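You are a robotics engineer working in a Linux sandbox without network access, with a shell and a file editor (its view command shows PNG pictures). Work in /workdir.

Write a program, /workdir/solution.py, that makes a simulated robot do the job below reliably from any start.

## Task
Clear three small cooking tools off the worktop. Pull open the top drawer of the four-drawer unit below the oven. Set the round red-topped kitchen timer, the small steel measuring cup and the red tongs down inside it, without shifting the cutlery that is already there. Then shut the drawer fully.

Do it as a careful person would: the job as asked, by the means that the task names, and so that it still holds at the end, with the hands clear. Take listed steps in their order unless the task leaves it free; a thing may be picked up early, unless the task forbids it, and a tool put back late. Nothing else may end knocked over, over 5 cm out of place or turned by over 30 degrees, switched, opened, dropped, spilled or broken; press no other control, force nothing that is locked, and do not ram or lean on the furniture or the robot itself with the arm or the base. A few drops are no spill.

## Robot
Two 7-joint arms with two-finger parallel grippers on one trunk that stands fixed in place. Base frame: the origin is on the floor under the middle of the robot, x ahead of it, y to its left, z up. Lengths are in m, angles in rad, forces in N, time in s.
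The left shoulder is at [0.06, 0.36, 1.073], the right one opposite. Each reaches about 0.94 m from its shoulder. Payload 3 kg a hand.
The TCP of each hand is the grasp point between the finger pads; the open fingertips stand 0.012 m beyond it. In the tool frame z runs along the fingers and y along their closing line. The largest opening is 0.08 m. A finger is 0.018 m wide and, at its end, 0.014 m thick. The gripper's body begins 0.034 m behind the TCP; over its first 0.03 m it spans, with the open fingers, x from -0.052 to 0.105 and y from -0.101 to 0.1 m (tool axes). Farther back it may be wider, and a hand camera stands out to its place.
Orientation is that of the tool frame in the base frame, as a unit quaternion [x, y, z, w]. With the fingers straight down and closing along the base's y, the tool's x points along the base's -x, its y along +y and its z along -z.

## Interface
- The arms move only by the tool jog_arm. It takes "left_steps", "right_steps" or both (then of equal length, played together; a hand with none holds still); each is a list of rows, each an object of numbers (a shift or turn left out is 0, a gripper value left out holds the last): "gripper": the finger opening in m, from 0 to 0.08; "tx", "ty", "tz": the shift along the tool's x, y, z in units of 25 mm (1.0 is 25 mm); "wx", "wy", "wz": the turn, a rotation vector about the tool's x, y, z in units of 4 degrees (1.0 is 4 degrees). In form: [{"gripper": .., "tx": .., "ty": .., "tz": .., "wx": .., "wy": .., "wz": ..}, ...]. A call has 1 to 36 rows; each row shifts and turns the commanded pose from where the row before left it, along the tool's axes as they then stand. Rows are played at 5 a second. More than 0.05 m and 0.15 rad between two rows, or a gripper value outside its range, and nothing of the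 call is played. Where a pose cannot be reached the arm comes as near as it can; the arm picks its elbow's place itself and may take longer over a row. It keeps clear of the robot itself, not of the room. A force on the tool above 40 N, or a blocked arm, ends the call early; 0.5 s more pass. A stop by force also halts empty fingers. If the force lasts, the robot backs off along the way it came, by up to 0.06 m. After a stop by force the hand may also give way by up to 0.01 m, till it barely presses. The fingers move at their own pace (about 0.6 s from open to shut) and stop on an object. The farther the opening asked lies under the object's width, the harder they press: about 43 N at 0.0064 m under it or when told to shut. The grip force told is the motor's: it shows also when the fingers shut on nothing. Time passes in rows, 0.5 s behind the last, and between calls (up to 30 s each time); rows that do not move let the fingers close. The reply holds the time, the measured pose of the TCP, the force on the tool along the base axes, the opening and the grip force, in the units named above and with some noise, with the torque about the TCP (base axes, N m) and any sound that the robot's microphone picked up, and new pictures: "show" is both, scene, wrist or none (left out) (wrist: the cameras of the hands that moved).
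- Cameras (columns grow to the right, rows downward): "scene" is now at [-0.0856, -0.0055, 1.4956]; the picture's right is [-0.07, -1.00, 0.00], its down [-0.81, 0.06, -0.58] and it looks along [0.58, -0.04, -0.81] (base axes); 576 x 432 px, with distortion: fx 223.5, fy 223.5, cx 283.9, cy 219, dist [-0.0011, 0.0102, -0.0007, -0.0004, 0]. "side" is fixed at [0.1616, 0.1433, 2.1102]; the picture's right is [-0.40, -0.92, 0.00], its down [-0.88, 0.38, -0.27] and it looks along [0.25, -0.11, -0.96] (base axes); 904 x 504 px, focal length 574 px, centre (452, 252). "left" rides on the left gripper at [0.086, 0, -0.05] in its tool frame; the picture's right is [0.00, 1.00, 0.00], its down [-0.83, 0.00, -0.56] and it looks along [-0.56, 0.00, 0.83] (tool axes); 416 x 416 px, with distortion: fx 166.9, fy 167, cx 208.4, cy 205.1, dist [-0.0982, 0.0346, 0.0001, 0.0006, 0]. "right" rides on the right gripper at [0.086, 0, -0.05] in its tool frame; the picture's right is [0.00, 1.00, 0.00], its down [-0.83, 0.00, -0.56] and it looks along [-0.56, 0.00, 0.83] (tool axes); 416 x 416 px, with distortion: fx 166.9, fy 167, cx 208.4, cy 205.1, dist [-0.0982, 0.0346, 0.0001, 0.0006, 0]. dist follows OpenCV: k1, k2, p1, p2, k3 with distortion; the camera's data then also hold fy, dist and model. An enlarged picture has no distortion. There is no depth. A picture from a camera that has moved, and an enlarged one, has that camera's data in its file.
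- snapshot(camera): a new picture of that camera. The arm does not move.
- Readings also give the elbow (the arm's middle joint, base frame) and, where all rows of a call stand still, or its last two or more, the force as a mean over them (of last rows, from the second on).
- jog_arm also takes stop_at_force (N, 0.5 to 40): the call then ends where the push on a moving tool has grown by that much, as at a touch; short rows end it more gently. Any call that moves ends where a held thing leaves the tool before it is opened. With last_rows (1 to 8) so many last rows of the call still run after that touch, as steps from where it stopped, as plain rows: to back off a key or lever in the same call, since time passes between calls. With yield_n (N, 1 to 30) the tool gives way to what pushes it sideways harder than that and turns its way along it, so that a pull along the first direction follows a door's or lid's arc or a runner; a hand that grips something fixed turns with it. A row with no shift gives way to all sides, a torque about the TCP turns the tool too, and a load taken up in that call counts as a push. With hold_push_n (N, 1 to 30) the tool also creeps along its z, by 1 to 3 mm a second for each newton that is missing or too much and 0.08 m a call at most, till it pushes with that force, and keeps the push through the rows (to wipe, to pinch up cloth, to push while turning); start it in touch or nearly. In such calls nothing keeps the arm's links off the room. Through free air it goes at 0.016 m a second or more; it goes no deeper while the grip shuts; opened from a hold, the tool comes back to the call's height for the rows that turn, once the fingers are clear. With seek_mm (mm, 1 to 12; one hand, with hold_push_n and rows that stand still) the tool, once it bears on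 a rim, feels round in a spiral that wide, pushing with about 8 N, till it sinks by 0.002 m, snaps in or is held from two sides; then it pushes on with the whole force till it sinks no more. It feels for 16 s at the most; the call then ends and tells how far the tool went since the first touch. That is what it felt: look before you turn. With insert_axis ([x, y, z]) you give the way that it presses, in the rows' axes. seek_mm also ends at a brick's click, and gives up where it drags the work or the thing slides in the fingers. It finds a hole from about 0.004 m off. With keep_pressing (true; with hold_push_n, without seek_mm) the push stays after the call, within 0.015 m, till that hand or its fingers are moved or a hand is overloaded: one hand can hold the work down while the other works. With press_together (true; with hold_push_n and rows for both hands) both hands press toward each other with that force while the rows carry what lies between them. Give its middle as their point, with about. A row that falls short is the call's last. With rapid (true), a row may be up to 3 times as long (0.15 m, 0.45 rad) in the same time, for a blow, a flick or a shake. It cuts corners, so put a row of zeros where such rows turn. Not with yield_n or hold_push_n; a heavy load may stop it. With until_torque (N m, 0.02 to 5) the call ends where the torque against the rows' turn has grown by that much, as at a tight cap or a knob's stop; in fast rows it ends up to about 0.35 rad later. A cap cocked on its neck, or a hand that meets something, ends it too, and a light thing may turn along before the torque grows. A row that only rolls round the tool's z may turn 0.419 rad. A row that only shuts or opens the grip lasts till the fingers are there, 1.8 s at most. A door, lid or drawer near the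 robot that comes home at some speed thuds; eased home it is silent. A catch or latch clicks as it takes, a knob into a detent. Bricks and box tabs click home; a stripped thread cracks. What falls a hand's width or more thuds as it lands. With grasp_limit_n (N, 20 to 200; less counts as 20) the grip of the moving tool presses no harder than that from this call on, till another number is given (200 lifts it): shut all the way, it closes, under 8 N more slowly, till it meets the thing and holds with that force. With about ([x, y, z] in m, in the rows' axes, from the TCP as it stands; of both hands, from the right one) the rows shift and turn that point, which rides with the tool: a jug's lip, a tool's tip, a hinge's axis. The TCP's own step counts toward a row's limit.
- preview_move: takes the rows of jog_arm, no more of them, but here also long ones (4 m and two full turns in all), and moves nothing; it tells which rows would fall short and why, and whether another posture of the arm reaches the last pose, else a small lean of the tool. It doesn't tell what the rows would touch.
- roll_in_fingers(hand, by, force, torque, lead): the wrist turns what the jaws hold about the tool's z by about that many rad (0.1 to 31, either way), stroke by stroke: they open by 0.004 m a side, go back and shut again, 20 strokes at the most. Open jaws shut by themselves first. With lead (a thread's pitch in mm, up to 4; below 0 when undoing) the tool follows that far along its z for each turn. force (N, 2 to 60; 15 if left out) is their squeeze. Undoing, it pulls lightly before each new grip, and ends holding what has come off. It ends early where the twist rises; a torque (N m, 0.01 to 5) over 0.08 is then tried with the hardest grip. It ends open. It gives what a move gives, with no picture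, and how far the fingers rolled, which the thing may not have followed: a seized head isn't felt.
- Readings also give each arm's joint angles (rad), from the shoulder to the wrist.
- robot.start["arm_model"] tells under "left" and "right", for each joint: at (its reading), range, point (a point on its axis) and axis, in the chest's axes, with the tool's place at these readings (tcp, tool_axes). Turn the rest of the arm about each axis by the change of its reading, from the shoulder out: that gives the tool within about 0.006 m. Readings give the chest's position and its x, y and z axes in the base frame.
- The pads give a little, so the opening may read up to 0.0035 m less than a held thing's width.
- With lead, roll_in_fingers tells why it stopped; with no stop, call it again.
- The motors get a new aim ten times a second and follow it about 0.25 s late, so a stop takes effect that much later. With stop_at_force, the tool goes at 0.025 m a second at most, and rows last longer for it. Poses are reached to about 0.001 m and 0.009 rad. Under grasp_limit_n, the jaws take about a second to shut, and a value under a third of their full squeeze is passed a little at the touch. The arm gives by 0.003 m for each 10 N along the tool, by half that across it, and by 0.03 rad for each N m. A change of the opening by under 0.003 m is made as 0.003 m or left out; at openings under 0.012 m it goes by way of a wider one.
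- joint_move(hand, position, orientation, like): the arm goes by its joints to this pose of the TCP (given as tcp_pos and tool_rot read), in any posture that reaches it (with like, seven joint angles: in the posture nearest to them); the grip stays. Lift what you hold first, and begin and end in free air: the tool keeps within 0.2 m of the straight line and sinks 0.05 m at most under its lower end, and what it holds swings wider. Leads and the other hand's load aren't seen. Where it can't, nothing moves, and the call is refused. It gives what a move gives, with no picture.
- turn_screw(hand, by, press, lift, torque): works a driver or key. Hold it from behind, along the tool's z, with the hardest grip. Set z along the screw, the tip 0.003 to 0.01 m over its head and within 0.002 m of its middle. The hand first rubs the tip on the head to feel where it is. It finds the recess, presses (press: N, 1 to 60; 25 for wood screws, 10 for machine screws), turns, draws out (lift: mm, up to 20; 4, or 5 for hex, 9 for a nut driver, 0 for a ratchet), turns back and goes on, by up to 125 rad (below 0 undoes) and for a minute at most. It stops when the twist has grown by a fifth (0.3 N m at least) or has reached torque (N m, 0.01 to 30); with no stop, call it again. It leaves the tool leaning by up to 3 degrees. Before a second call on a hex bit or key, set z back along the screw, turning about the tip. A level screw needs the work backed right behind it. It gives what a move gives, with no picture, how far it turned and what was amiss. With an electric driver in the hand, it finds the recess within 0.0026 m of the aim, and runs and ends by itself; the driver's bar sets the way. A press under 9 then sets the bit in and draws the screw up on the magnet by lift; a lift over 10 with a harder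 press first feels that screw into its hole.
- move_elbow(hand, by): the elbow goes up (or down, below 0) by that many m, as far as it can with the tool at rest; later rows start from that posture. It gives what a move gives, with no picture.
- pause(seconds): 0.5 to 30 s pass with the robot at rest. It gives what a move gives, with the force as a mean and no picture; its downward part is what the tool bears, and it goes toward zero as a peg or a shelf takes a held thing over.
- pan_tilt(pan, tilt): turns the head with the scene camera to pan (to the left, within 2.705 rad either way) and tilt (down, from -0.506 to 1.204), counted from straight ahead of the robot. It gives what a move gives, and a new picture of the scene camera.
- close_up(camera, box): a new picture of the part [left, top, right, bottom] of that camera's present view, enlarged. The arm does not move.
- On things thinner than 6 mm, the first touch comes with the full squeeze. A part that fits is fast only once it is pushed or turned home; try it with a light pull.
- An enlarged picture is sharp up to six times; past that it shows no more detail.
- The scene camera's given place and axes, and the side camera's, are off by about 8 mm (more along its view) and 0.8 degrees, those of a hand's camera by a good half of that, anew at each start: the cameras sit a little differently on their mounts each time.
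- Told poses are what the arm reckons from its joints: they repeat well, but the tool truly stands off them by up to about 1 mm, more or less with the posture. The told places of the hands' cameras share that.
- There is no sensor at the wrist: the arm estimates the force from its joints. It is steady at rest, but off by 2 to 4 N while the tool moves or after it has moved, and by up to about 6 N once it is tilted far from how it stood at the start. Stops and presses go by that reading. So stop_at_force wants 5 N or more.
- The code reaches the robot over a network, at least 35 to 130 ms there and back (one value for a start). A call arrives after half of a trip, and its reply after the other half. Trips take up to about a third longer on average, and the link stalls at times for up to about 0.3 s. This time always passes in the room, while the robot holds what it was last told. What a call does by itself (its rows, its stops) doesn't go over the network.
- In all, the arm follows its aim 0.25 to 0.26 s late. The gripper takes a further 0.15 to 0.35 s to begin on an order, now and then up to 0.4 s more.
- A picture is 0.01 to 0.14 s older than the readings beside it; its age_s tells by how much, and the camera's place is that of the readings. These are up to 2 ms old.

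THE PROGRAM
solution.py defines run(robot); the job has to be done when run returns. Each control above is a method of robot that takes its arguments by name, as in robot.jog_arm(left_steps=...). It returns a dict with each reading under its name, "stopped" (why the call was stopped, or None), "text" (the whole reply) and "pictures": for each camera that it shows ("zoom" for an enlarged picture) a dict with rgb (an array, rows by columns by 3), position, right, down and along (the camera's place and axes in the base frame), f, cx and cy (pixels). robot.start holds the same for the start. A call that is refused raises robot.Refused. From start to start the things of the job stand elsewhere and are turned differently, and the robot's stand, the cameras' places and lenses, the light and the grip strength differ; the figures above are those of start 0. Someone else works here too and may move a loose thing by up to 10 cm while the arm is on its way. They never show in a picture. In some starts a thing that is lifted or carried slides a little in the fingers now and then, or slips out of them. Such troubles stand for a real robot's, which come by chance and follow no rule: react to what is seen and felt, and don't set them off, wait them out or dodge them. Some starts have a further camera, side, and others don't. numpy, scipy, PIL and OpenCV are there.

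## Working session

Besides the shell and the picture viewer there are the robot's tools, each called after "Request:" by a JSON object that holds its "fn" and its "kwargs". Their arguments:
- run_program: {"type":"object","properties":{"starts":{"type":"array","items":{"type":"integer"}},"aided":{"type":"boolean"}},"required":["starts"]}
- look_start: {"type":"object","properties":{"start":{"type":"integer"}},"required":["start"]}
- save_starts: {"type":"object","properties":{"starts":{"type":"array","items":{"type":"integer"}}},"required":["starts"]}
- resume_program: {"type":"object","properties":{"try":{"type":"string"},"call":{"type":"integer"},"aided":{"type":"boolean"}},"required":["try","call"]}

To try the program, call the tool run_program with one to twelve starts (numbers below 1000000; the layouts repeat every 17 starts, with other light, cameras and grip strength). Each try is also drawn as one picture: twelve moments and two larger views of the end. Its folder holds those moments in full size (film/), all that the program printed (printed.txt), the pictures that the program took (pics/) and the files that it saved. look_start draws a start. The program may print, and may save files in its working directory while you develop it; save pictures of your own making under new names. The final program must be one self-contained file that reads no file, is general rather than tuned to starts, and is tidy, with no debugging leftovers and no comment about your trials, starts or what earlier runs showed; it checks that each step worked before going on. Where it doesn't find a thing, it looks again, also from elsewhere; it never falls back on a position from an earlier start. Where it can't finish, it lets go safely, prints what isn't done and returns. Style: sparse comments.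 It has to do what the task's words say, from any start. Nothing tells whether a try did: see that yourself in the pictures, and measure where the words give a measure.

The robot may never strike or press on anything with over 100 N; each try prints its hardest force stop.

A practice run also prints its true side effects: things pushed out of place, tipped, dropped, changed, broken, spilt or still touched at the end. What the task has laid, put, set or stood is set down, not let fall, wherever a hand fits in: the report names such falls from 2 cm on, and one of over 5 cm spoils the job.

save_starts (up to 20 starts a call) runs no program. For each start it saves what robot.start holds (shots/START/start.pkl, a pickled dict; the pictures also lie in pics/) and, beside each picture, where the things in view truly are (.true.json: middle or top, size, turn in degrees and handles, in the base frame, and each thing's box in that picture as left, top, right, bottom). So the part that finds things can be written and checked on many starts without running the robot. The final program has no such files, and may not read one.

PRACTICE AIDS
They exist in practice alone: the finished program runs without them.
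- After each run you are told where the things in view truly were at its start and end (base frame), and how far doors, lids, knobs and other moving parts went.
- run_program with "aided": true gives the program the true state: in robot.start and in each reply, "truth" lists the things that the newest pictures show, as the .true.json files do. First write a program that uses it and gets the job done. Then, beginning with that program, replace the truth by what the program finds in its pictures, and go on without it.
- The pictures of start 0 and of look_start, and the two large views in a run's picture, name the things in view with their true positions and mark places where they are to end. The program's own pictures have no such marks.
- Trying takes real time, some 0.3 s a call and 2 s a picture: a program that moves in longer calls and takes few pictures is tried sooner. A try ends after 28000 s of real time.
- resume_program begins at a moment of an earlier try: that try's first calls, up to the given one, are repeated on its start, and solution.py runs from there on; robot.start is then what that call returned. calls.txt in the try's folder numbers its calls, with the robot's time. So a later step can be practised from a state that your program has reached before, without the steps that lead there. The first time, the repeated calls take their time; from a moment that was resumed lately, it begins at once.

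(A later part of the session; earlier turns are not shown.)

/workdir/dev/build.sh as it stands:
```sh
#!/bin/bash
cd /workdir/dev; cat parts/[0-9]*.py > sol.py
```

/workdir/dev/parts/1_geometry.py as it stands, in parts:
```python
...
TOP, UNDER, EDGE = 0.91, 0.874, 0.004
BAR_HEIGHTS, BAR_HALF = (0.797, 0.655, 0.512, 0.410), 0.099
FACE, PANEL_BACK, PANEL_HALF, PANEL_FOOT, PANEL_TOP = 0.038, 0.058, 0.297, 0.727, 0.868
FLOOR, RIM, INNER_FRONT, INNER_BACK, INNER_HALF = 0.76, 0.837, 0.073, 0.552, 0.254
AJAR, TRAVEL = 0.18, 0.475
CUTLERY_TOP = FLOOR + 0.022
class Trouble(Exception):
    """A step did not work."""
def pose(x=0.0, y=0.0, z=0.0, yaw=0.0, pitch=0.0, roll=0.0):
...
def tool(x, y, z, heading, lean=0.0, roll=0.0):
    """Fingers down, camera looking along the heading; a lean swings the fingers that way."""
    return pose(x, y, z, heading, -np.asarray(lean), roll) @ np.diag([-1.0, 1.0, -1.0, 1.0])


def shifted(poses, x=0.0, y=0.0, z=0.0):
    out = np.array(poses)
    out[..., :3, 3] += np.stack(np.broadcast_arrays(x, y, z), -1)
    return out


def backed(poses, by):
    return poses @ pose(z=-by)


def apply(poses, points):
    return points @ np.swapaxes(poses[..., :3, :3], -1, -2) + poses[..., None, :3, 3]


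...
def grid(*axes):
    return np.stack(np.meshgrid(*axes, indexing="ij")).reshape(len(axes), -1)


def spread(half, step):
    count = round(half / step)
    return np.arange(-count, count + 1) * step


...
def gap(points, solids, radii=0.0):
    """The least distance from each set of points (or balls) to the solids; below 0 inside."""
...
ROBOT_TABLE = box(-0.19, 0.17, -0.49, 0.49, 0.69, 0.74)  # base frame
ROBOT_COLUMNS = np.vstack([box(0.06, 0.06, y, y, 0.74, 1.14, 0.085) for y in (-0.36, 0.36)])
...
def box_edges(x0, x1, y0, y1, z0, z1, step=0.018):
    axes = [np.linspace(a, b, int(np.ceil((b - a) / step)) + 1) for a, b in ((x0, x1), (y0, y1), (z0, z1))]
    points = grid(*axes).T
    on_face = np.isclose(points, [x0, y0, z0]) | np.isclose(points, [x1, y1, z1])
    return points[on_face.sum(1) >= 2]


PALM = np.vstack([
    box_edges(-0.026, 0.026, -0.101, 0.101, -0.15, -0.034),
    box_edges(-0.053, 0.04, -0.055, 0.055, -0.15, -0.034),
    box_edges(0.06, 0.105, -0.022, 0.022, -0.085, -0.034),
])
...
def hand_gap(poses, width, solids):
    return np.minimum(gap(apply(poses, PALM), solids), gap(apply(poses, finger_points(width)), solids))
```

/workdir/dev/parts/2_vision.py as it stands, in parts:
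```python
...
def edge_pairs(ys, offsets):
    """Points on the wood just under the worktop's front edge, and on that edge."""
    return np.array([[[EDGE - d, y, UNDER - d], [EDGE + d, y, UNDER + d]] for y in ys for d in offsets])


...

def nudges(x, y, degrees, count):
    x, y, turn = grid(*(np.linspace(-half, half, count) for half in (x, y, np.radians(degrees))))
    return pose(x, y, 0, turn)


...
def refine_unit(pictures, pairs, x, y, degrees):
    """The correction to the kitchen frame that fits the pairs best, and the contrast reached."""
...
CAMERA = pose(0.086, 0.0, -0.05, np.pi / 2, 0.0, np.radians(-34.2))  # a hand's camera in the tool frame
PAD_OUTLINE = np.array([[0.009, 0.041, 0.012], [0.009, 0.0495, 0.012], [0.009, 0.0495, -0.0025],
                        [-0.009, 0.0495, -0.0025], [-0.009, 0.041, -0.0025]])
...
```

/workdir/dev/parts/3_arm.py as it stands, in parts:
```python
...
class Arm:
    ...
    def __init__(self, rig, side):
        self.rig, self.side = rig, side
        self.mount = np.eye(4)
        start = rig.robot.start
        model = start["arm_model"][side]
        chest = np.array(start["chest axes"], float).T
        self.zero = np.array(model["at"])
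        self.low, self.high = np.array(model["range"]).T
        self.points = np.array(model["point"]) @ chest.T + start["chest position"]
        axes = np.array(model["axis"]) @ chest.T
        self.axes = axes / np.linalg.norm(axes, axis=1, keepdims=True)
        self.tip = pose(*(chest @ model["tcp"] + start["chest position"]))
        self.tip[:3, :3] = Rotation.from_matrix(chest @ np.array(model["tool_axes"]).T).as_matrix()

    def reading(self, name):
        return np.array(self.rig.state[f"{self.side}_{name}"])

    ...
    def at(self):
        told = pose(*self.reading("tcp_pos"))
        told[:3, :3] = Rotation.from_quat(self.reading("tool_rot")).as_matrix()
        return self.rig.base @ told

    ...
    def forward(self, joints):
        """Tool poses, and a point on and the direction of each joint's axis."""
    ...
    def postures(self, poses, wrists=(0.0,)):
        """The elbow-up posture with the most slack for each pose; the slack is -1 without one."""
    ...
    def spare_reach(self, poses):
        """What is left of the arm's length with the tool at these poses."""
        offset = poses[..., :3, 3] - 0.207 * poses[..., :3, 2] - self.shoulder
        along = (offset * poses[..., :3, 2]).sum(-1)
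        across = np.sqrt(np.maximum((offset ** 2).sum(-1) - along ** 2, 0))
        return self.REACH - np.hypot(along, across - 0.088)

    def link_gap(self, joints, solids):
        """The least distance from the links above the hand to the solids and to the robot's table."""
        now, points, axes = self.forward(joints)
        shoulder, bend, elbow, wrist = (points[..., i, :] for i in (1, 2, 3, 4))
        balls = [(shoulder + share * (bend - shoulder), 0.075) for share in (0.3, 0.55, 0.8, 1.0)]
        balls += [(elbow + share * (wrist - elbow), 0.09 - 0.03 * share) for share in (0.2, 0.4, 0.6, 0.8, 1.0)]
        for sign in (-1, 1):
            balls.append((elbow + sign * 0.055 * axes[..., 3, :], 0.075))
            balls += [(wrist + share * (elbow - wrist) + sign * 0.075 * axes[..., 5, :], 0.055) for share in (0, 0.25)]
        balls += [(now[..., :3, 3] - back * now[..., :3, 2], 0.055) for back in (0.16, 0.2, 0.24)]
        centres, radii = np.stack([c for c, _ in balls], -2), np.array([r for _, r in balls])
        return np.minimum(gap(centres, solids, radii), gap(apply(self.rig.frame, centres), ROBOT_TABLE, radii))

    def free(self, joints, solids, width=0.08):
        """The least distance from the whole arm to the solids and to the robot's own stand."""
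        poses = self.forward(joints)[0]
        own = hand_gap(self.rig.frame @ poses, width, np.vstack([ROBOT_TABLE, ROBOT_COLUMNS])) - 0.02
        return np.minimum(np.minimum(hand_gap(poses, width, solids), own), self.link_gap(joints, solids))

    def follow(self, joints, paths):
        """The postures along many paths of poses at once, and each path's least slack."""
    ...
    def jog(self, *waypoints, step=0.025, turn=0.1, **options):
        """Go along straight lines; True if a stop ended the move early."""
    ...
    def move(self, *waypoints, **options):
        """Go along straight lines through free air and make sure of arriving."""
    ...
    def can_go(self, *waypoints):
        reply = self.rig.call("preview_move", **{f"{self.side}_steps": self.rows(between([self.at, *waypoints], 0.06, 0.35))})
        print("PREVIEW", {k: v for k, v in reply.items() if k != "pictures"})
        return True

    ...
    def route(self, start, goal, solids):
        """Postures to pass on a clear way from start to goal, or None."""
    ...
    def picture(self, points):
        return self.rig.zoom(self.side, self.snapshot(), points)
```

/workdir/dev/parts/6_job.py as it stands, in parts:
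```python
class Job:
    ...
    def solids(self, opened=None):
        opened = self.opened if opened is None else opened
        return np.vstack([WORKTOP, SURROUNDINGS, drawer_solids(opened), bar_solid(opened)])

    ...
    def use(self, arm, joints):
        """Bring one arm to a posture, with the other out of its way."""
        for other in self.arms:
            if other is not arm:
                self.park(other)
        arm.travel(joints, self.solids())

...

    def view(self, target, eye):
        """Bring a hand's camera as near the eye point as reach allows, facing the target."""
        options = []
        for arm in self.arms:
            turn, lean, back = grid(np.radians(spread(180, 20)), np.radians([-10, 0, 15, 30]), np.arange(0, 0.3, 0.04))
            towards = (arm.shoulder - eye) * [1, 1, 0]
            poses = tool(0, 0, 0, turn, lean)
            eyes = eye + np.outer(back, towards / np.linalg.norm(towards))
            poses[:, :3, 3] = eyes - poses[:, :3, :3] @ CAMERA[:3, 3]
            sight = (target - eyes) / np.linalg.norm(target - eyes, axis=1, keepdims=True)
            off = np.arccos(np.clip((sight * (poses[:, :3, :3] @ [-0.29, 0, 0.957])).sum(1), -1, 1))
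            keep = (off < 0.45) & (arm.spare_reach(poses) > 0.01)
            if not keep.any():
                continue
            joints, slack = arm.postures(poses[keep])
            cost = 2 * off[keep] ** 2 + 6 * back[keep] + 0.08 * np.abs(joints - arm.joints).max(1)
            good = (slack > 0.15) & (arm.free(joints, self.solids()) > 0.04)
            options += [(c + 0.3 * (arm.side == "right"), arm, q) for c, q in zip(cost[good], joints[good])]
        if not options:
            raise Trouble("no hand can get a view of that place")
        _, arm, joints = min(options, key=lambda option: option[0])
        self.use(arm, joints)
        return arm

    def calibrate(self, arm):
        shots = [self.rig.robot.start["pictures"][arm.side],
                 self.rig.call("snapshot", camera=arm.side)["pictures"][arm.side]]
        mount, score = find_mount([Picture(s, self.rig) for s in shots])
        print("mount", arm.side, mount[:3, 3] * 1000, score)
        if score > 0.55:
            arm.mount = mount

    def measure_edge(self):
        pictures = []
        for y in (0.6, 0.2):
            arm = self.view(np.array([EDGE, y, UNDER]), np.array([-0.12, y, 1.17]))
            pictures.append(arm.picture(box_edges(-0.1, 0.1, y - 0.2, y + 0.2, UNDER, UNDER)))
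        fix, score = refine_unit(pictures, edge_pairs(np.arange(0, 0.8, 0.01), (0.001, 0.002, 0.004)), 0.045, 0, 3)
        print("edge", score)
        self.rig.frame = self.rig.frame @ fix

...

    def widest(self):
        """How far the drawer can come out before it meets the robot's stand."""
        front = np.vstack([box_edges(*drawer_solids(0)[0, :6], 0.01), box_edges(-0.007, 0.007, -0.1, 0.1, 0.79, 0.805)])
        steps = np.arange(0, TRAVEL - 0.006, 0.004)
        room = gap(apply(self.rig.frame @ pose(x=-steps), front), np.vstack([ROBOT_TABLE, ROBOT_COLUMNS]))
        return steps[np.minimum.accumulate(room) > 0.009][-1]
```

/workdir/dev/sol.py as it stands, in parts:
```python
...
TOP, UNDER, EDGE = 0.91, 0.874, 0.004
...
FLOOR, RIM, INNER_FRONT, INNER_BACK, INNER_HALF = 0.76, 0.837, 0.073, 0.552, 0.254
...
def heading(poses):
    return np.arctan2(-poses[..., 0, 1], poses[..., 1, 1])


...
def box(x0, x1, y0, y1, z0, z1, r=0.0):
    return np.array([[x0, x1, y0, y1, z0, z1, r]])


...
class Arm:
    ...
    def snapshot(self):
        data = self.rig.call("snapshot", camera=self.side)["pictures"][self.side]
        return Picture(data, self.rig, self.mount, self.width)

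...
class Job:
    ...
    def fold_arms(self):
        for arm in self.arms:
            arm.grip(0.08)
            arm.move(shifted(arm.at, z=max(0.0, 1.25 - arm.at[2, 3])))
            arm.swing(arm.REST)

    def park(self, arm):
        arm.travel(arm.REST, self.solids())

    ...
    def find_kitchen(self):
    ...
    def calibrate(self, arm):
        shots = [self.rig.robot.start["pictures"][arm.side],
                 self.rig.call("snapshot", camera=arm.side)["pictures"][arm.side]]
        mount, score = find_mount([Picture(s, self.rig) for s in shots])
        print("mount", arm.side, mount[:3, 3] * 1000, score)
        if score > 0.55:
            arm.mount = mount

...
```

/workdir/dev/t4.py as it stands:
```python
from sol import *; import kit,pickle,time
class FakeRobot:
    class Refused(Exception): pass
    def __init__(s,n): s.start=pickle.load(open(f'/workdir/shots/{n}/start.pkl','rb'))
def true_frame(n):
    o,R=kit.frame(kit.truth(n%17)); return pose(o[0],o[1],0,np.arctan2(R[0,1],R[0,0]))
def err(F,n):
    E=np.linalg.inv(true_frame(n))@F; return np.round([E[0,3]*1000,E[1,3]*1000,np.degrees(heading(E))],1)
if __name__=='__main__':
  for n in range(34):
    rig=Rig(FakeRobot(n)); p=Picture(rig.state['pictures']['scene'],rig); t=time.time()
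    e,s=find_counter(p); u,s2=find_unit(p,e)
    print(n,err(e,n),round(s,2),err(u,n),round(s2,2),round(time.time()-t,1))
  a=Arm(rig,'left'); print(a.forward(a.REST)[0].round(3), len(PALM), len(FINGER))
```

View /workdir/dev/m1.png

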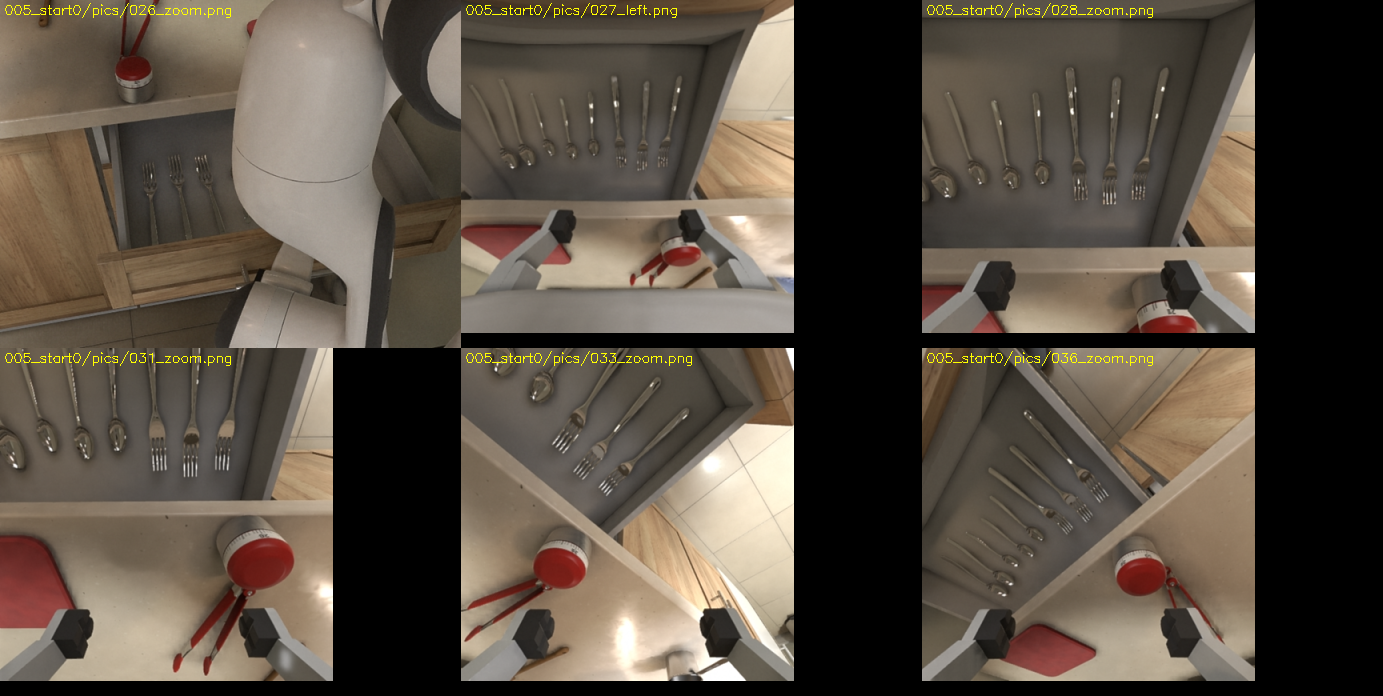

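```bash
cd /workdir/dev; python3 - <<'E'
import re
s=open('parts/6_job.py').read()
a=s.index('    def measure_edge'); 
s=s[:a]+'''    def measure_unit(self):
        """Sharpen the kitchen frame with a hand's camera: first the worktop's edge, then the handles."""
        pictures = []
        for y in (0.6, 0.15):
            arm = self.view(np.array([EDGE, y, UNDER]), np.array([-0.14, y, 1.15]))
            pictures.append(arm.picture(box_edges(-0.1, 0.1, y - 0.2, y + 0.2, UNDER, UNDER)))
        fix, edge = refine_unit(pictures, edge_pairs(np.arange(0, 0.8, 0.01), (0.001, 0.002, 0.004)), 0.045, 0, 3)
        self.rig.frame = self.rig.frame @ fix
        handles = arm.picture(box_edges(0, 0, -0.16, 0.16, 0.6, 0.85))
        fix, bars = refine_unit([handles], bar_end_pairs(), 0, 0.045, 0)
        self.rig.frame = self.rig.frame @ fix
        print("edge", edge, "bars", bars)

    # The drawer

    def slides(self, grips, start, end, back, wrists):
        """Ways for an arm to take the drawer by one of the grips and slide it, best first."""
        stages = [(start, b) for b in np.linspace(back, 0, 4)] + [(d, 0.0) for d in np.linspace(start, end, 7)[1:]]
        stages += [(end, b) for b in np.linspace(0, back, 4)[1:]]
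        options = []
        for arm in self.arms:
            paths = np.stack([backed(shifted(grips, x=-d), b) for d, b in stages], 1)
            room = np.min([gap(apply(paths[:, i], PALM), self.solids(d)) for i, (d, _) in enumerate(stages)], 0)
            keep = np.flatnonzero((room > 0.005) & (arm.spare_reach(paths).min(1) > 0.003))
            if not len(keep):
                continue
            joints, slack = arm.postures(paths[keep, 0], wrists)
            along, later = arm.follow(joints, paths[keep, 1:])
            links = np.min([arm.link_gap(along[:, i], self.solids(d)) for i, (d, _) in enumerate(stages[1:])], 0)
            own = arm.stand_gap(paths[keep], 0.05).min(1)
            shares = np.array([np.minimum(slack, later) / 0.45, room[keep] / 0.014, links / 0.07, own / 0.05])
            merit = np.minimum(shares.min(0), 1) + 0.1 * np.minimum(shares, 1).mean(0) - 0.3 * np.abs(grips[keep, 1, 3])
            options += [(merit[i], arm, joints[i], grips[keep[i]], shares[:, i]) for i in np.flatnonzero(shares.min(0) > 0.15)]
        return sorted(options, key=lambda option: -option[0])

    def slide(self, grips, end, thickness, back, wrists):
        """Take the drawer by one of the grips and slide it till it stands open by end."""
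        for _, arm, joints, grip, shares in self.slides(grips, self.opened, end, back, wrists)[:6]:
            print("slide", arm.side, joints.round(2), grip[:3, 2].round(2), grip[1, 3], shares.round(2))
            self.use(arm, joints)
            hold, goal = shifted(grip, x=-self.opened), shifted(grip, x=-end)
            if arm.can_go(hold, goal, backed(goal, back)):
                break
        else:
            raise Trouble("no hand can slide the drawer")
        arm.grip(thickness + 0.028)
        try:
            arm.move(hold, step=0.01, stop_at_force=15)
            if abs(arm.grip(0) - thickness) > 0.006:
                raise Trouble("the fingers missed the drawer")
            arm.jog(shifted(grip, x=-max(end, 0.02)), step=0.015)
            home = end == 0 and arm.jog(shifted(grip, x=0.012), step=0.002, stop_at_force=12)
            self.opened = grip[0, 3] - arm.at[0, 3]
            print("slid", self.opened, home, arm.width, arm.reading("force"))
            if abs(arm.width - thickness) > 0.006 or abs(self.opened - end) > 0.01 or (end == 0 and not home):
                raise Trouble("the drawer did not slide as far as it should")
        finally:
            arm.grip(thickness + 0.028)
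            arm.move(backed(arm.at, back))

    def slide_by_handle(self, end):
        y, tilt, turn, lean = grid([-0.03, 0, 0.03], np.radians([-72, -77, -82, -87]), [-np.pi / 2, np.pi / 2],
                                   np.radians([-45, -35, -25, -15, -5, 5]))
        grips = pose(0.0, y, BAR_HEIGHTS[0], 0, tilt) @ tool(0, 0, 0, turn, lean)
        self.slide(grips, end, 0.013, 0.05, (-2.0, 0.0, 2.0))

    def slide_by_front(self, end):
        y, turn, lean = grid(spread(0.24, 0.04), [-np.pi / 2, np.pi / 2], np.radians([-12, 0]))
        grips = tool((FACE + PANEL_BACK) / 2, y, PANEL_TOP - 0.011, turn, lean)
        self.slide(grips, end, PANEL_BACK - FACE, 0.06, (0.0,))

'''+s[s.index('    def widest'):]
open('parts/6_job.py','w').write(s)
s=open('parts/3_arm.py').read()
s=s.replace('''    def free(self, joints''','''    def stand_gap(self, poses, width):
        """The least distance from the hand to the robot's own table and columns."""
        return hand_gap(self.rig.frame @ poses, width, np.vstack([ROBOT_TABLE, ROBOT_COLUMNS + [0, 0, 0, 0, 0, 0, 0.03]]))

    def free(self, joints''')
s=s.replace('''        own = hand_gap(self.rig.frame @ poses, width, np.vstack([ROBOT_TABLE, ROBOT_COLUMNS])) - 0.02
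        return np.minimum(np.minimum(hand_gap(poses, width, solids), own), self.link_gap(joints, solids))''','''        return np.min([hand_gap(poses, width, solids), self.stand_gap(poses, width), self.link_gap(joints, solids)], 0)''')
open('parts/3_arm.py','w').write(s)
s=open('parts/2_vision.py').read()
s=s.replace('''def nudges(''','''def bar_end_pairs():
    """Points just beyond the ends of the two upper handles, and just on them."""
    return np.array([[[0, side * (BAR_HALF + d), z + up], [0, side * (BAR_HALF - d), z + up]]
                     for z in BAR_HEIGHTS[:2] for side in (-1, 1) for up in (-0.002, 0.002)
                     for d in (0.0015, 0.003, 0.006, 0.012, 0.02)])


def nudges(''')
open('parts/2_vision.py','w').write(s)
s=open('parts/1_geometry.py').read()
s=s.replace('AJAR, TRAVEL = 0.18','AJAR, TRAVEL = 0.17')
open('parts/1_geometry.py','w').write(s)
E
./build.sh; cat > t7.py <<'E'
from t4 import *
np.set_printoptions(precision=2,suppress=True,linewidth=200)
for n in range(17):
    j=Job(FakeRobot(n)); j.rig.frame=true_frame(n); t=time.time(); w=j.widest()
    out=[]
    def slide(grips,end,th,back,wr):
        o=j.slides(grips,j.opened,end,back,wr); m,arm,q,g,sh=o[0]
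        print(n,len(o),arm.side,'%.2f'%m,q,'y %.2f'%g[1,3],'z',g[:3,2],sh, 'route',len(arm.route(arm.REST,q,j.solids()) or [])); j.opened=end
    j.slide=slide
    j.slide_by_handle(AJAR); j.slide_by_front(w)
E
python3 t7.py
```

```text
0 89 left 0.96 [ 0.98  0.97  0.02  1.54 -2.01  1.01  1.  ] y 0.00 z [ 0.97 -0.09 -0.22] [1.44 0.86 0.9  1.16] route 2
0 20 left 1.08 [ 0.8   0.5   0.05  1.77 -0.03  0.87 -0.7 ] y 0.08 z [ 0.  0. -1.] [1.53 1.64 1.34 1.55] route 1
1 42 right 1.10 [ 0.19  1.1   0.04  1.32  2.23  0.89 -1.03] y 0.00 z [ 0.99  0.09 -0.14] [1.01 1.52 1.38 8.28] route 2
1 51 right 1.10 [ 0.29  0.82 -0.02  1.24  0.02  1.09  1.05] y 0.00 z [ 0.  0. -1.] [1.52 1.64 1.34 6.25] route 1
2 53 right 1.10 [-0.19  0.94  0.33  1.7   2.09  0.91 -1.26] y 0.00 z [ 0.99  0.09 -0.14] [1.52 1.52 1.38 6.81] route 2
2 53 right 1.10 [ 0.22  0.53 -0.02  1.73  0.01  0.88  0.98] y 0.00 z [ 0.  0. -1.] [1.04 1.64 1.34 4.77] route 1
3 89 left 0.96 [ 0.98  0.97  0.02  1.54 -2.01  1.01  1.  ] y 0.00 z [ 0.97 -0.09 -0.22] [1.44 0.86 0.9  1.16] route 2
3 20 left 1.08 [ 0.8   0.5   0.05  1.77 -0.03  0.87 -0.7 ] y 0.08 z [ 0.  0. -1.] [1.53 1.64 1.34 1.55] route 1
4 78 left 1.10 [ 0.65  1.16  0.04  1.24 -1.53  1.47  0.81] y 0.00 z [ 0.99  0.09 -0.14] [1.2  1.52 1.38 6.23] route 2
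4 79 left 1.10 [ 0.47  0.64  0.03  1.54 -0.03  0.96 -0.27] y 0.00 z [ 0.  0. -1.] [2.21 1.64 1.34 4.49] route 1
5 76 left 1.10 [ 0.64  1.19  0.04  1.19 -1.66  1.34  0.81] y 0.00 z [ 0.99 -0.09 -0.14] [1.06 1.31 1.38 6.56] route 2
5 72 left 1.10 [ 0.5   0.82  0.03  1.24 -0.03  1.09 -0.25] y 0.00 z [ 0.  0. -1.] [1.84 1.64 1.34 4.95] route 1
6 71 left 1.10 [ 0.79  0.81  0.05  1.92 -1.42  1.53  1.16] y 0.00 z [ 0.99  0.09 -0.14] [1.87 1.52 1.35 2.76] route 2
6 90 left 1.10 [ 0.67  0.19 -0.06  2.26  0.02  0.69 -0.2 ] y 0.00 z [ 0.  0. -1.] [1.62 1.64 1.34 4.1 ] route 1
7 60 right 1.10 [ 0.    1.06  0.39  1.54  2.31  0.88 -1.41] y 0.00 z [ 0.99  0.09 -0.05] [1.2  1.57 1.39 6.89] route 2
7 71 left 1.10 [ 0.58  1.02  0.03  0.87 -0.02  1.25 -0.18] y 0.00 z [ 0.  0. -1.] [1.03 1.64 1.34 4.77] route 1
8 82 left 1.10 [ 0.63  1.02  0.04  1.51 -1.55  1.46  0.94] y 0.00 z [ 0.99  0.09 -0.14] [1.52 1.52 1.38 5.54] route 2
8 81 left 1.10 [ 0.45  0.5   0.03  1.78 -0.02  0.86 -0.29] y 0.00 z [ 0.  0. -1.] [2.48 1.64 1.34 4.14] route 1
9 42 right 1.10 [ 0.19  1.1   0.04  1.32  2.24  0.89 -1.03] y 0.00 z [ 0.99  0.09 -0.14] [1.01 1.52 1.38 8.28] route 2
9 51 right 1.10 [ 0.29  0.82 -0.02  1.24  0.02  1.09  1.05] y 0.00 z [ 0.  0. -1.] [1.52 1.64 1.34 6.25] route 1
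10 70 left 1.10 [ 0.87  1.03  0.04  1.47 -1.5   1.5   0.95] y 0.00 z [ 0.99 -0.09 -0.14] [1.25 1.31 1.38 3.76] route 2
10 72 left 1.10 [ 0.69  0.56  0.03  1.68 -0.02  0.9  -0.06] y 0.00 z [ 0.  0. -1.] [2.21 1.64 1.34 2.77] route 1
11 72 left 1.10 [ 0.71  1.17  0.04  1.22 -1.61  1.4   0.82] y 0.00 z [ 0.99 -0.09 -0.14] [1.11 1.31 1.38 5.87] route 2
11 79 left 1.10 [ 0.56  0.77  0.03  1.32 -0.02  1.05 -0.19] y 0.00 z [ 0.  0. -1.] [1.93 1.64 1.34 4.13] route 1
12 78 left 1.10 [ 0.65  1.16  0.04  1.24 -1.52  1.48  0.81] y 0.00 z [ 0.99  0.09 -0.14] [1.2  1.52 1.38 6.23] route 2
12 79 left 1.10 [ 0.47  0.64  0.03  1.54 -0.03  0.96 -0.27] y 0.00 z [ 0.  0. -1.] [2.21 1.64 1.34 4.48] route 1
13 23 right 0.93 [ 0.55  0.82 -0.19  1.98 -2.41  1.17  1.43] y 0.03 z [ 0.96 -0.26 -0.05] [0.96 0.85 1.32 4.42] route 2
13 22 left 1.06 [ 0.74  0.91 -0.05  1.07  0.05  1.16 -0.88] y 0.12 z [ 0.  0. -1.] [1.5  1.64 1.34 3.  ] route 1
14 89 left 0.96 [ 0.98  0.97  0.02  1.54 -2.01  1.01  1.  ] y 0.00 z [ 0.97 -0.09 -0.22] [1.44 0.86 0.9  1.16] route 2
14 20 left 1.08 [ 0.8   0.51  0.05  1.77 -0.03  0.87 -0.7 ] y 0.08 z [ 0.  0. -1.] [1.53 1.64 1.34 1.55] route 1
15 42 right 1.10 [ 0.19  1.1   0.04  1.32  2.23  0.89 -1.03] y 0.00 z [ 0.99  0.09 -0.14] [1.01 1.52 1.38 8.28] route 2
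15 51 right 1.10 [ 0.29  0.82 -0.02  1.24  0.02  1.09  1.05] y 0.00 z [ 0.  0. -1.] [1.52 1.64 1.34 6.25] route 1
16 76 left 1.10 [ 0.64  1.19  0.04  1.19 -1.66  1.34  0.81] y 0.00 z [ 0.99 -0.09 -0.14] [1.06 1.31 1.38 6.56] route 2
16 72 left 1.10 [ 0.5   0.82  0.03  1.23 -0.03  1.09 -0.25] y 0.00 z [ 0.  0. -1.] [1.84 1.64 1.34 4.95] route 1
```

```bash
cd /workdir; cat > dev/gather.py <<'E'
import sys; sys.path.insert(0,'/workdir/dev')
from sol import *
import pickle, traceback
np.set_printoptions(precision=3,suppress=True,linewidth=200)
def run(robot):
    j=Job(robot); rig=j.rig; saved={}; T={}
    call=rig.call
    def spy(name,**a):
        r=call(name,**a)
        for t in r.get('truth') or []: T[t['name']]=t
        if r.get('pictures'): spy.last=r['pictures']
        return r
    rig.call=spy
    for t in robot.start['truth']: T[t['name']]=t
    d=T['top drawer']; a=-np.array(d['axis'][:2]); TF=pose(*d['handles'][0][:2],0,np.arctan2(a[1],a[0]))
    def err():
        E=np.linalg.inv(TF)@rig.frame; return np.round([E[0,3]*1000,E[1,3]*1000,np.degrees(heading(E))],2)
    def keep(name,arm,pts=None):
        p=arm.snapshot() if pts is None else arm.picture(pts)
        data=list(spy.last.values())[0]
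        saved[name]=dict(data=data,mount=arm.mount,opening=arm.width,frame=rig.frame,true=TF,truth=dict(T),opened=j.opened,tool=arm.at)
    old=j.solids
    j.solids=lambda opened=None: np.vstack([old(opened),box(0.04,0.35,0.15,0.85,TOP,TOP+0.06)])
    try:
        j.fold_arms(); j.find_kitchen(); print('ERR scene',err())
        for arm in j.arms: j.calibrate(arm)
        j.measure_unit(); print('ERR hand',err(), rig.state['time_s'])
        for k,y in enumerate((0.3,0.62)):
            arm=j.view(np.array([0.16,y,TOP]),np.array([0.08,y,1.27]))
            keep(f'survey{k}',arm,box_edges(-0.05,0.42,y-0.26,y+0.26,TOP,TOP))
        for n in ('kitchen timer','measuring cup','tongs'):
            c=apply(np.linalg.inv(TF),np.array([T[n]['centre']]))[0]
            arm=j.view(c,c+[-0.04,0,0.22]); r={'kitchen timer':0.08,'measuring cup':0.13,'tongs':0.17}[n]
            keep(n,arm,c+box_edges(-r,r,-r,r,0,0))
        print('t',rig.state['time_s'])
        j.slide_by_handle(AJAR); j.slide_by_front(j.widest())
        print('t',rig.state['time_s'])
        for k,y in enumerate((0.12,-0.12)):
            x=0.27-j.opened
            arm=j.view(np.array([x,y,FLOOR]),np.array([x-0.03,y,1.06]))
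            keep(f'drawer{k}',arm,box_edges(INNER_FRONT-j.opened,0,y-0.16,y+0.16,FLOOR,FLOOR))
        j.slide_by_front(AJAR); j.slide_by_handle(0)
        for arm in j.arms: j.park(arm)
        print('t',rig.state['time_s'])
    except Exception: traceback.print_exc(file=sys.stdout)
    pickle.dump(saved,open('saved.pkl','wb'))
E
cat > solution.py <<'E'
import sys; sys.path.insert(0,'/workdir/dev')
from gather import run
E
```

```text
(no output)
```

Request:
{"fn": "run_program", "kwargs": {"starts": [6], "aided": true}}

```text
start 6: the program ran to its end; ended at 16 s after 10 calls; force stops 0; side effects: none; picture: runs/006_start6/film.png
truly, at the start (base frame, m): top drawer middle [0.761, 0.316, 0.779], slid to 0.0 (shut 0.0, open 0.475); kitchen timer middle [0.465, 0.474, 0.927], turned -48.0 degrees; measuring cup middle [0.247, 0.688, 0.936], turned -13.0 degrees; tongs middle [0.523, 0.53, 0.925], turned -45.0 degrees; dial middle [0.465, 0.474, 0.958], turned to 0.0 degrees (shut 0.0, open 355.0); pot holder middle [0.757, 0.142, 0.916]
truly, at the end (base frame, m): top drawer middle [0.761, 0.316, 0.779], slid to 0.0 (shut 0.0, open 0.475); kitchen timer middle [0.465, 0.474, 0.927], turned -48.0 degrees; measuring cup middle [0.247, 0.688, 0.936], turned -13.0 degrees; tongs middle [0.523, 0.53, 0.925], turned -45.0 degrees; dial middle [0.465, 0.474, 0.958], turned to 0.0 degrees (shut 0.0, open 355.0)
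truly, parts that move: top drawer slides from 0 (shut) to 475 (open) mm: 0 at the start, 0 to 0 on the way, 0 at the end; dial turns from 0 (shut) to 355 (open) degrees: 0 at the start, 0 to 0 on the way, 0 at the end
unit 0.9462131
ERR scene [-6.75 -9.54 -0.4 ]
mount left [ 8. -2.  5.] 0.77547324
mount right [ 0.  -2.5 -3.5] 0.9097686
Traceback (most recent call last):
  File "/workdir/dev/gather.py", line 27, in run
    j.measure_unit(); print('ERR hand',err(), rig.state['time_s'])
    ~~~~~~~~~~~~~~^^
  File "/workdir/dev/sol.py", line 620, in measure_unit
    arm = self.view(np.array([EDGE, y, UNDER]), np.array([-0.14, y, 1.15]))
  File "/workdir/dev/sol.py", line 603, in view
    raise Trouble("no hand can get a view of that place")
sol.Trouble: no hand can get a view of that place
```

```bash
cd /workdir/dev; python3 - <<'E'
s=open('parts/6_job.py').read()
a=s.index('    def view('); b=s.index('    def calibrate')
s=s[:a]+'''    def view(self, target, eye, leeway):
        """Bring a hand's camera near the eye point, facing the target; returns that arm."""
        draws = np.random.default_rng(0).uniform(-1, 1, (6, 20000))
        offsets = draws[:3].T * np.abs(draws[:3].T) * leeway
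        poses = tool(0, 0, 0, np.pi * draws[3], 0.15 + 0.45 * draws[4], 0.4 * draws[5])
        poses[:, :3, 3] = eye + offsets - poses[:, :3, :3] @ CAMERA[:3, 3]
        sight = target - eye - offsets
        off = np.arccos((sight * (poses[:, :3, :3] @ SIGHT)).sum(1) / np.linalg.norm(sight, axis=1) * 0.999)
        costs = 2 * off ** 2 + 5 * np.linalg.norm(offsets, axis=1) + 0.5 * (1 + poses[:, 2, 2])
        options = []
        for arm in self.arms:
            some = np.flatnonzero((off < 0.4) & (arm.spare_reach(poses) > 0.012))
            if len(some):
                some = some[np.argsort(costs[some])][np.unique((np.linspace(0, 1, 250) ** 2 * (len(some) - 1)).astype(int))]
                joints, slack = arm.postures(poses[some])
                cost = costs[some] + 0.08 * np.abs(joints - arm.joints).max(1)
                good = (slack > 0.15) & (arm.free(joints, self.solids()) > 0.04)
                options += [(c, arm, q) for c, q in zip(cost[good], joints[good])]
        if not options:
            raise Trouble("no hand can get a view of that place")
        _, arm, joints = min(options, key=lambda option: option[0])
        self.use(arm, joints)
        return arm

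'''+s[b:]
s=s.replace("arm = self.view(np.array([EDGE, y, UNDER]), np.array([-0.14, y, 1.15]))","arm = self.view(np.array([EDGE, y, UNDER]), np.array([-0.15, y, 1.15]), [0.07, 0.45, 0.05])")
open('parts/6_job.py','w').write(s)
s=open('parts/2_vision.py').read()
s=s.replace('''PAD_OUTLINE =''','''SIGHT = np.array([-0.29, 0.0, 0.957])  # the middle of what it sees past the fingers
PAD_OUTLINE =''')
open('parts/2_vision.py','w').write(s)
s=open('gather.py').read()
s=s.replace("np.array([0.08,y,1.27]))","np.array([0.1,y,1.27]),[0.3,0.3,0.04])").replace("c+[-0.04,0,0.22])","c+[0,0,0.22],[0.25,0.25,0.03])").replace("np.array([x-0.03,y,1.06]))","np.array([x,y,1.07]),[0.15,0.3,0.06])")
open('gather.py','w').write(s)
E
./build.sh; cat > t8.py <<'E'
from t4 import *
np.set_printoptions(precision=2,suppress=True,linewidth=200)
for n in range(17):
    j=Job(FakeRobot(n)); j.rig.frame=true_frame(n); t=time.time(); out=f'{n} '
    def use(arm,q):
        global out
        out+=f"{arm.side[0]}{(arm.forward(q)[0]@CAMERA)[:3,3]} "
    j.use=use
    for y in (0.6,0.15): j.view(np.array([EDGE, y, UNDER]), np.array([-0.15, y, 1.15]), [0.07, 0.45, 0.05])
    for y in (0.3,0.62): j.view(np.array([0.16,y,TOP]),np.array([0.1,y,1.27]),[0.3,0.3,0.04])
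    j.opened=j.widest(); x=0.27-j.opened
    for y in (0.12,-0.12): j.view(np.array([x,y,FLOOR]),np.array([x,y,1.07]),[0.15,0.3,0.06])
    print(out,'%.1f'%(time.time()-t))
E
python3 t8.py
```

```text
0 l[-0.15  0.6   1.15] r[-0.15  0.15  1.15] l[0.1  0.3  1.26] l[0.11 0.62 1.27] l[-0.19  0.12  1.07] r[-0.19 -0.12  1.07]  1.7
1 l[-0.15  0.6   1.15] r[-0.15  0.15  1.15] l[0.09 0.3  1.27] l[0.1  0.63 1.27] r[-0.2   0.12  1.07] r[-0.2  -0.11  1.07]  2.1
2 l[-0.15  0.6   1.15] r[-0.15  0.15  1.15] l[0.1  0.31 1.27] l[0.1  0.61 1.27] r[-0.2   0.12  1.07] r[-0.2  -0.12  1.07]  2.0
3 l[-0.15  0.6   1.15] r[-0.15  0.15  1.15] l[0.11 0.3  1.27] l[0.11 0.62 1.27] r[-0.19  0.12  1.07] r[-0.19 -0.12  1.07]  1.7
4 l[-0.15  0.6   1.15] l[-0.15  0.15  1.15] l[0.1  0.31 1.27] l[0.1  0.62 1.27] r[-0.2   0.12  1.07] r[-0.2  -0.12  1.07]  1.7
5 l[-0.15  0.6   1.15] r[-0.15  0.15  1.15] l[0.1  0.31 1.27] l[0.1  0.62 1.27] r[-0.2   0.12  1.07] r[-0.2  -0.12  1.07]  1.5
6 l[-0.09  0.69  1.13] r[-0.15  0.15  1.15] l[0.1  0.31 1.27] l[0.1  0.62 1.27] r[-0.04  0.12  1.07] r[-0.05 -0.11  1.07]  1.6
7 l[-0.15  0.6   1.15] r[-0.15  0.15  1.15] l[0.1  0.31 1.27] l[0.1  0.61 1.27] r[-0.2   0.12  1.07] r[-0.2  -0.12  1.07]  1.6
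8 l[-0.15  0.59  1.15] r[-0.15  0.15  1.15] l[0.1  0.3  1.27] l[0.1  0.62 1.27] r[-0.2   0.12  1.07] r[-0.2  -0.12  1.07]  1.4
9 l[-0.15  0.6   1.15] r[-0.15  0.15  1.15] l[0.1  0.29 1.27] l[0.1  0.61 1.27] r[-0.2   0.12  1.07] r[-0.2  -0.11  1.07]  1.6
10 l[-0.12  0.5   1.15] r[-0.15  0.15  1.15] l[0.1  0.29 1.27] l[0.1  0.62 1.27] r[-0.14  0.12  1.07] r[-0.15 -0.12  1.07]  1.6
11 l[-0.15  0.59  1.15] r[-0.15  0.15  1.15] l[0.1  0.31 1.27] l[0.1  0.61 1.27] r[-0.2   0.12  1.07] r[-0.2  -0.12  1.07]  1.9
12 l[-0.15  0.6   1.15] r[-0.15  0.15  1.15] l[0.1  0.31 1.27] l[0.1  0.62 1.27] r[-0.2   0.12  1.07] r[-0.2  -0.12  1.07]  1.6
13 l[-0.15  0.6   1.15] r[-0.15  0.15  1.15] l[0.09 0.33 1.27] l[0.09 0.61 1.26] r[-0.19  0.12  1.07] r[-0.19 -0.12  1.07]  1.7
14 l[-0.15  0.6   1.15] r[-0.15  0.15  1.15] l[0.1  0.3  1.26] l[0.11 0.62 1.27] l[-0.19  0.12  1.07] r[-0.19 -0.12  1.07]  1.4
15 l[-0.15  0.6   1.15] r[-0.15  0.15  1.15] l[0.09 0.3  1.27] l[0.1  0.61 1.27] r[-0.2   0.12  1.07] r[-0.2  -0.11  1.07]  1.6
16 l[-0.15  0.6   1.15] r[-0.15  0.15  1.15] l[0.1  0.31 1.27] l[0.1  0.62 1.27] r[-0.2   0.12  1.07] r[-0.2  -0.12  1.07]  1.7
```

```bash
cd /workdir/dev; python3 - <<'E'
s=open('parts/3_arm.py').read()
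s=s.replace('''        self.tip[:3, :3] = Rotation.from_matrix(chest @ np.array(model["tool_axes"]).T).as_matrix()
''','''        self.tip[:3, :3] = Rotation.from_matrix(chest @ np.array(model["tool_axes"]).T).as_matrix()
        other = -self.points[0, 1]
        self.own = np.vstack([ROBOT_TABLE, box(0.0, 0.42, other, other, 1.25, 1.8, 0.11)])  # with the other arm at rest
''')
s=s.replace("gap(apply(self.rig.frame, centres), ROBOT_TABLE, radii)","gap(apply(self.rig.frame, centres), self.own, radii)")
s=s.replace("solids and to the robot's table.","solids and to the rest of the robot.")
s=s.replace("np.vstack([ROBOT_TABLE, ROBOT_COLUMNS + [0, 0, 0, 0, 0, 0, 0.03]])","np.vstack([self.own, ROBOT_COLUMNS + [0, 0, 0, 0, 0, 0, 0.03]])")
s=s.replace("from the hand to the robot's own table and columns","from the hand to the rest of the robot")
open('parts/3_arm.py','w').write(s)
s=open('parts/6_job.py').read()
s=s.replace("cost = costs[some] + 0.08 * np.abs(joints - arm.joints).max(1)","cost = costs[some] + 0.08 * np.abs(joints - arm.joints).max(1) + 0.25 * (arm.side == \"right\")")
open('parts/6_job.py','w').write(s)
E
./build.sh; python3 t8.py; python3 t7.py | cut -c1-24 | paste - - 
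```

```text
0 l[-0.15  0.6   1.15] l[-0.15  0.15  1.15] l[0.1  0.3  1.26] l[0.11 0.62 1.27] l[-0.19  0.12  1.07] r[-0.19 -0.12  1.07]  2.1
1 l[-0.15  0.6   1.15] l[-0.15  0.15  1.15] l[0.09 0.3  1.27] l[0.1  0.63 1.27] l[-0.19  0.12  1.07] r[-0.2  -0.11  1.07]  2.0
2 l[-0.15  0.6   1.15] l[-0.15  0.15  1.15] l[0.1  0.31 1.27] l[0.1  0.61 1.27] l[-0.19  0.12  1.07] r[-0.2  -0.12  1.07]  1.7
3 l[-0.15  0.6   1.15] l[-0.15  0.15  1.15] l[0.11 0.3  1.27] l[0.11 0.62 1.27] l[-0.19  0.12  1.07] r[-0.19 -0.12  1.07]  1.7
4 l[-0.15  0.6   1.15] l[-0.15  0.15  1.15] l[0.1  0.31 1.27] l[0.1  0.62 1.27] l[-0.2   0.12  1.07] l[-0.2  -0.12  1.07]  1.7
5 l[-0.15  0.6   1.15] l[-0.15  0.15  1.15] l[0.1  0.31 1.27] l[0.1  0.62 1.27] l[-0.2   0.12  1.07] l[-0.2  -0.11  1.07]  2.0
6 l[-0.09  0.69  1.13] l[-0.15  0.15  1.15] l[0.1  0.31 1.27] l[0.1  0.62 1.27] l[-0.05  0.12  1.07] l[-0.05 -0.12  1.07]  2.0
7 l[-0.15  0.6   1.15] l[-0.15  0.15  1.15] l[0.1  0.31 1.27] l[0.1  0.61 1.27] l[-0.2   0.12  1.07] l[-0.21 -0.12  1.07]  1.6
8 l[-0.15  0.59  1.15] l[-0.15  0.15  1.15] l[0.1  0.3  1.27] l[0.1  0.62 1.27] l[-0.2   0.12  1.07] l[-0.2  -0.12  1.07]  1.5
9 l[-0.15  0.6   1.15] l[-0.15  0.15  1.15] l[0.1  0.29 1.27] l[0.1  0.61 1.27] l[-0.19  0.12  1.07] r[-0.2  -0.11  1.07]  1.6
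10 l[-0.12  0.5   1.15] l[-0.15  0.15  1.15] l[0.1  0.29 1.27] l[0.1  0.62 1.27] l[-0.14  0.12  1.07] l[-0.14 -0.12  1.07]  1.7
11 l[-0.15  0.59  1.15] l[-0.15  0.15  1.15] l[0.1  0.31 1.27] l[0.1  0.61 1.27] l[-0.2   0.12  1.07] l[-0.2  -0.11  1.07]  1.5
12 l[-0.15  0.6   1.15] l[-0.15  0.15  1.15] l[0.1  0.31 1.27] l[0.1  0.62 1.27] l[-0.2   0.12  1.07] l[-0.2  -0.12  1.07]  1.5
13 l[-0.15  0.6   1.15] l[-0.15  0.15  1.15] l[0.09 0.33 1.27] l[0.09 0.61 1.26] l[-0.2   0.11  1.07] r[-0.19 -0.12  1.07]  1.5
14 l[-0.15  0.6   1.15] l[-0.15  0.15  1.15] l[0.1  0.3  1.26] l[0.11 0.62 1.27] l[-0.19  0.12  1.07] r[-0.19 -0.12  1.07]  1.5
15 l[-0.15  0.6   1.15] l[-0.15  0.15  1.15] l[0.09 0.3  1.27] l[0.1  0.61 1.27] l[-0.19  0.12  1.07] r[-0.2  -0.11  1.07]  1.6
16 l[-0.15  0.6   1.15] l[-0.15  0.15  1.15] l[0.1  0.31 1.27] l[0.1  0.62 1.27] l[-0.2   0.12  1.07] l[-0.2  -0.11  1.07]  1.7
0 89 left 0.96 [ 0.98  0	0 20 left 1.08 [ 0.8   0
1 42 right 1.10 [ 0.19  	1 51 right 1.10 [ 0.29  
2 53 right 1.10 [-0.19  	2 53 right 1.10 [ 0.22  
3 89 left 0.96 [ 0.98  0	3 20 left 1.08 [ 0.8   0
4 78 left 1.10 [ 0.65  1	4 79 left 1.09 [ 0.45  0
5 76 left 1.10 [ 0.64  1	5 72 right 1.10 [ 0.51  
6 71 left 1.10 [ 0.79  0	6 90 left 1.10 [ 0.67  0
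7 60 right 1.10 [ 0.    	7 71 right 1.10 [ 0.42  
8 82 left 1.10 [ 0.63  1	8 81 left 1.10 [ 0.45  0
9 42 right 1.10 [ 0.19  	9 51 right 1.10 [ 0.29  
10 70 left 1.10 [ 0.87  	10 72 left 1.05 [ 0.75  
11 72 left 1.10 [ 0.71  	11 79 right 1.08 [ 0.38 
12 78 left 1.10 [ 0.65  	12 79 left 1.09 [ 0.45  
13 23 right 0.93 [ 0.55 	13 22 left 1.06 [ 0.74  
14 89 left 0.96 [ 0.98  	14 20 left 1.08 [ 0.8   
15 42 right 1.10 [ 0.19 	15 51 right 1.10 [ 0.29 
16 76 left 1.10 [ 0.64  	16 72 right 1.10 [ 0.51 
```

Request:
{"fn": "run_program", "kwargs": {"starts": [6], "aided": true}}

```text
start 6: the program ran to its end; ended at 123 s after 86 calls; force stops 0; side effects: none; picture: runs/007_start6/film.png
truly, at the start (base frame, m): top drawer middle [0.761, 0.316, 0.779], slid to 0.0 (shut 0.0, open 0.475); kitchen timer middle [0.465, 0.474, 0.927], turned -48.0 degrees; measuring cup middle [0.247, 0.688, 0.936], turned -13.0 degrees; tongs middle [0.523, 0.53, 0.925], turned -45.0 degrees; dial middle [0.465, 0.474, 0.958], turned to 0.0 degrees (shut 0.0, open 355.0); pot holder middle [0.757, 0.142, 0.916]
truly, at the end (base frame, m): top drawer middle [0.761, 0.316, 0.779], slid to 0.0 (shut 0.0, open 0.475); kitchen timer middle [0.465, 0.474, 0.927], turned -48.0 degrees; measuring cup middle [0.247, 0.688, 0.936], turned -13.0 degrees; tongs middle [0.523, 0.53, 0.925], turned -45.0 degrees; dial middle [0.465, 0.474, 0.958], turned to 0.0 degrees (shut 0.0, open 355.0)
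truly, parts that move: top drawer slides from 0 (shut) to 475 (open) mm: 0 at the start, 0 to 314.8 on the way, 0 at the end; dial turns from 0 (shut) to 355 (open) degrees: 0 at the start, 0 to 0 on the way, 0 at the end; oven door turns from 0 (shut) to 88 (open) degrees: 0 at the start, 0 to 0 on the way, 0 at the end; second drawer slides from 0 (shut) to 475 (open) mm: 0 at the start, 0 to 0 on the way, 0 at the end; third drawer slides from 0 (shut) to 475 (open) mm: 0 at the start, 0 to 0 on the way, 0 at the end
3  2.1]
slide left [ 1.21  0.87 -0.05  1.79 -1.07  1.63  1.11] [ 0.99  0.09 -0.14] 0.0 [1.9  1.52 1.38 2.68]
PREVIEW {'stopped': None, 'text': 'every row is in reach', 'every row is in reach': '', 'truth': [{'name': 'top drawer', 'centre': [0.639, 0.194, 0.779], 'handles': [[0.466, 0.021, 0.797]], 'moves': 'slides', 'axis': [-0.71, -0.71, 0.0], 'now': 0.1723, 'shut_open': [0.0, 0.475]}, {'name': 'kitchen timer', 'centre': [0.465, 0.474, 0.927], 'size': [0.062, 0.062, 0.034], 'yaw': -48.0, 'tilt': 0, 'foot_top_z': [0.91, 0.944]}, {'name': 'measuring cup', 'centre': [0.247, 0.688, 0.936], 'size': [0.165, 0.078, 0.052], 'yaw': -13.0, 'tilt': 0, 'foot_top_z': [0.91, 0.962], 'handles': [[0.294, 0.678, 0.96]]}, {'name': 'tongs', 'centre': [0.523, 0.53, 0.925], 'size': [0.269, 0.045, 0.03], 'yaw': -45.0, 'tilt': 0, 'foot_top_z': [0.91, 0.94], 'handles': [[0.49, 0.542, 0.925]]}, {'name': 'teaspoon', 'centre': [0.586, 0.2, 0.767], 'size': [0.14, 0.029, 0.014], 'yaw': 42.0, 'tilt': 0, 'foot_top_z': [0.76, 0.774], 'handles': [[0.571, 0.187, 0.767]]}, {'name': 'teaspoon', 'centre': [0.665, 0.121, 0.767], 'size': [0.14, 0.029, 0.014], 'yaw': 48.0, 'tilt': 0, 'foot_top_z': [0.76, 0.774], 'handles': [[0.652, 0.106, 0.767]]}, {'name': 'teaspoon', 'centre': [0.632, 0.167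, 0.767], 'size': [0.14, 0.029, 0.014], 'yaw': 45.0, 'tilt': 0, 'foot_top_z': [0.76, 0.774], 'handles': [[0.619, 0.154, 0.767]]}, {'name': 'fork', 'centre': [0.546, 0.239, 0.771], 'size': [0.195, 0.025, 0.022], 'yaw': 48.0, 'tilt': 0, 'foot_top_z': [0.76, 0.782], 'handles': [[0.528, 0.219, 0.767]]}, {'name': 'spoon', 'centre': [0.705, 0.081, 0.769], 'size': [0.189, 0.039, 0.018], 'yaw': 42.0, 'tilt': 0, 'foot_top_z': [0.76, 0.778], 'handles': [[0.685, 0.064, 0.769]]}, {'name': 'fork', 'centre': [0.514, 0.286, 0.771], 'size': [0.195, 0.025, 0.022], 'yaw': 45.0, 'tilt': 0, 'foot_top_z': [0.76, 0.782], 'handles': [[0.494, 0.267, 0.767]]}, {'name': 'spoon', 'centre': [0.751, 0.049, 0.769], 'size': [0.189, 0.039, 0.018], 'yaw': 45.0, 'tilt': 0, 'foot_top_z': [0.76, 0.778], 'handles': [[0.733, 0.03, 0.769]]}, {'name': 'fork', 'centre': [0.467, 0.319, 0.771], 'size': [0.195, 0.025, 0.022], 'yaw': 42.0, 'tilt': 0, 'foot_top_z': [0.76, 0.782], 'handles': [[0.447, 0.3, 0.767]]}, {'name': 'pot holder', 'centre': [0.757, 0.142, 0.916], 'corners': [[0.873, 0.142, 0.918], [0.757, 0.258, 0.919], [0.64, 0.142, 0.914], [0.757, 0.025, 0.918]], 'top_z': 0.922}]}
slid -0.002766371480720342 True 0.0117 [ 0.3  1.5 -4.6]
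t 123.2
```

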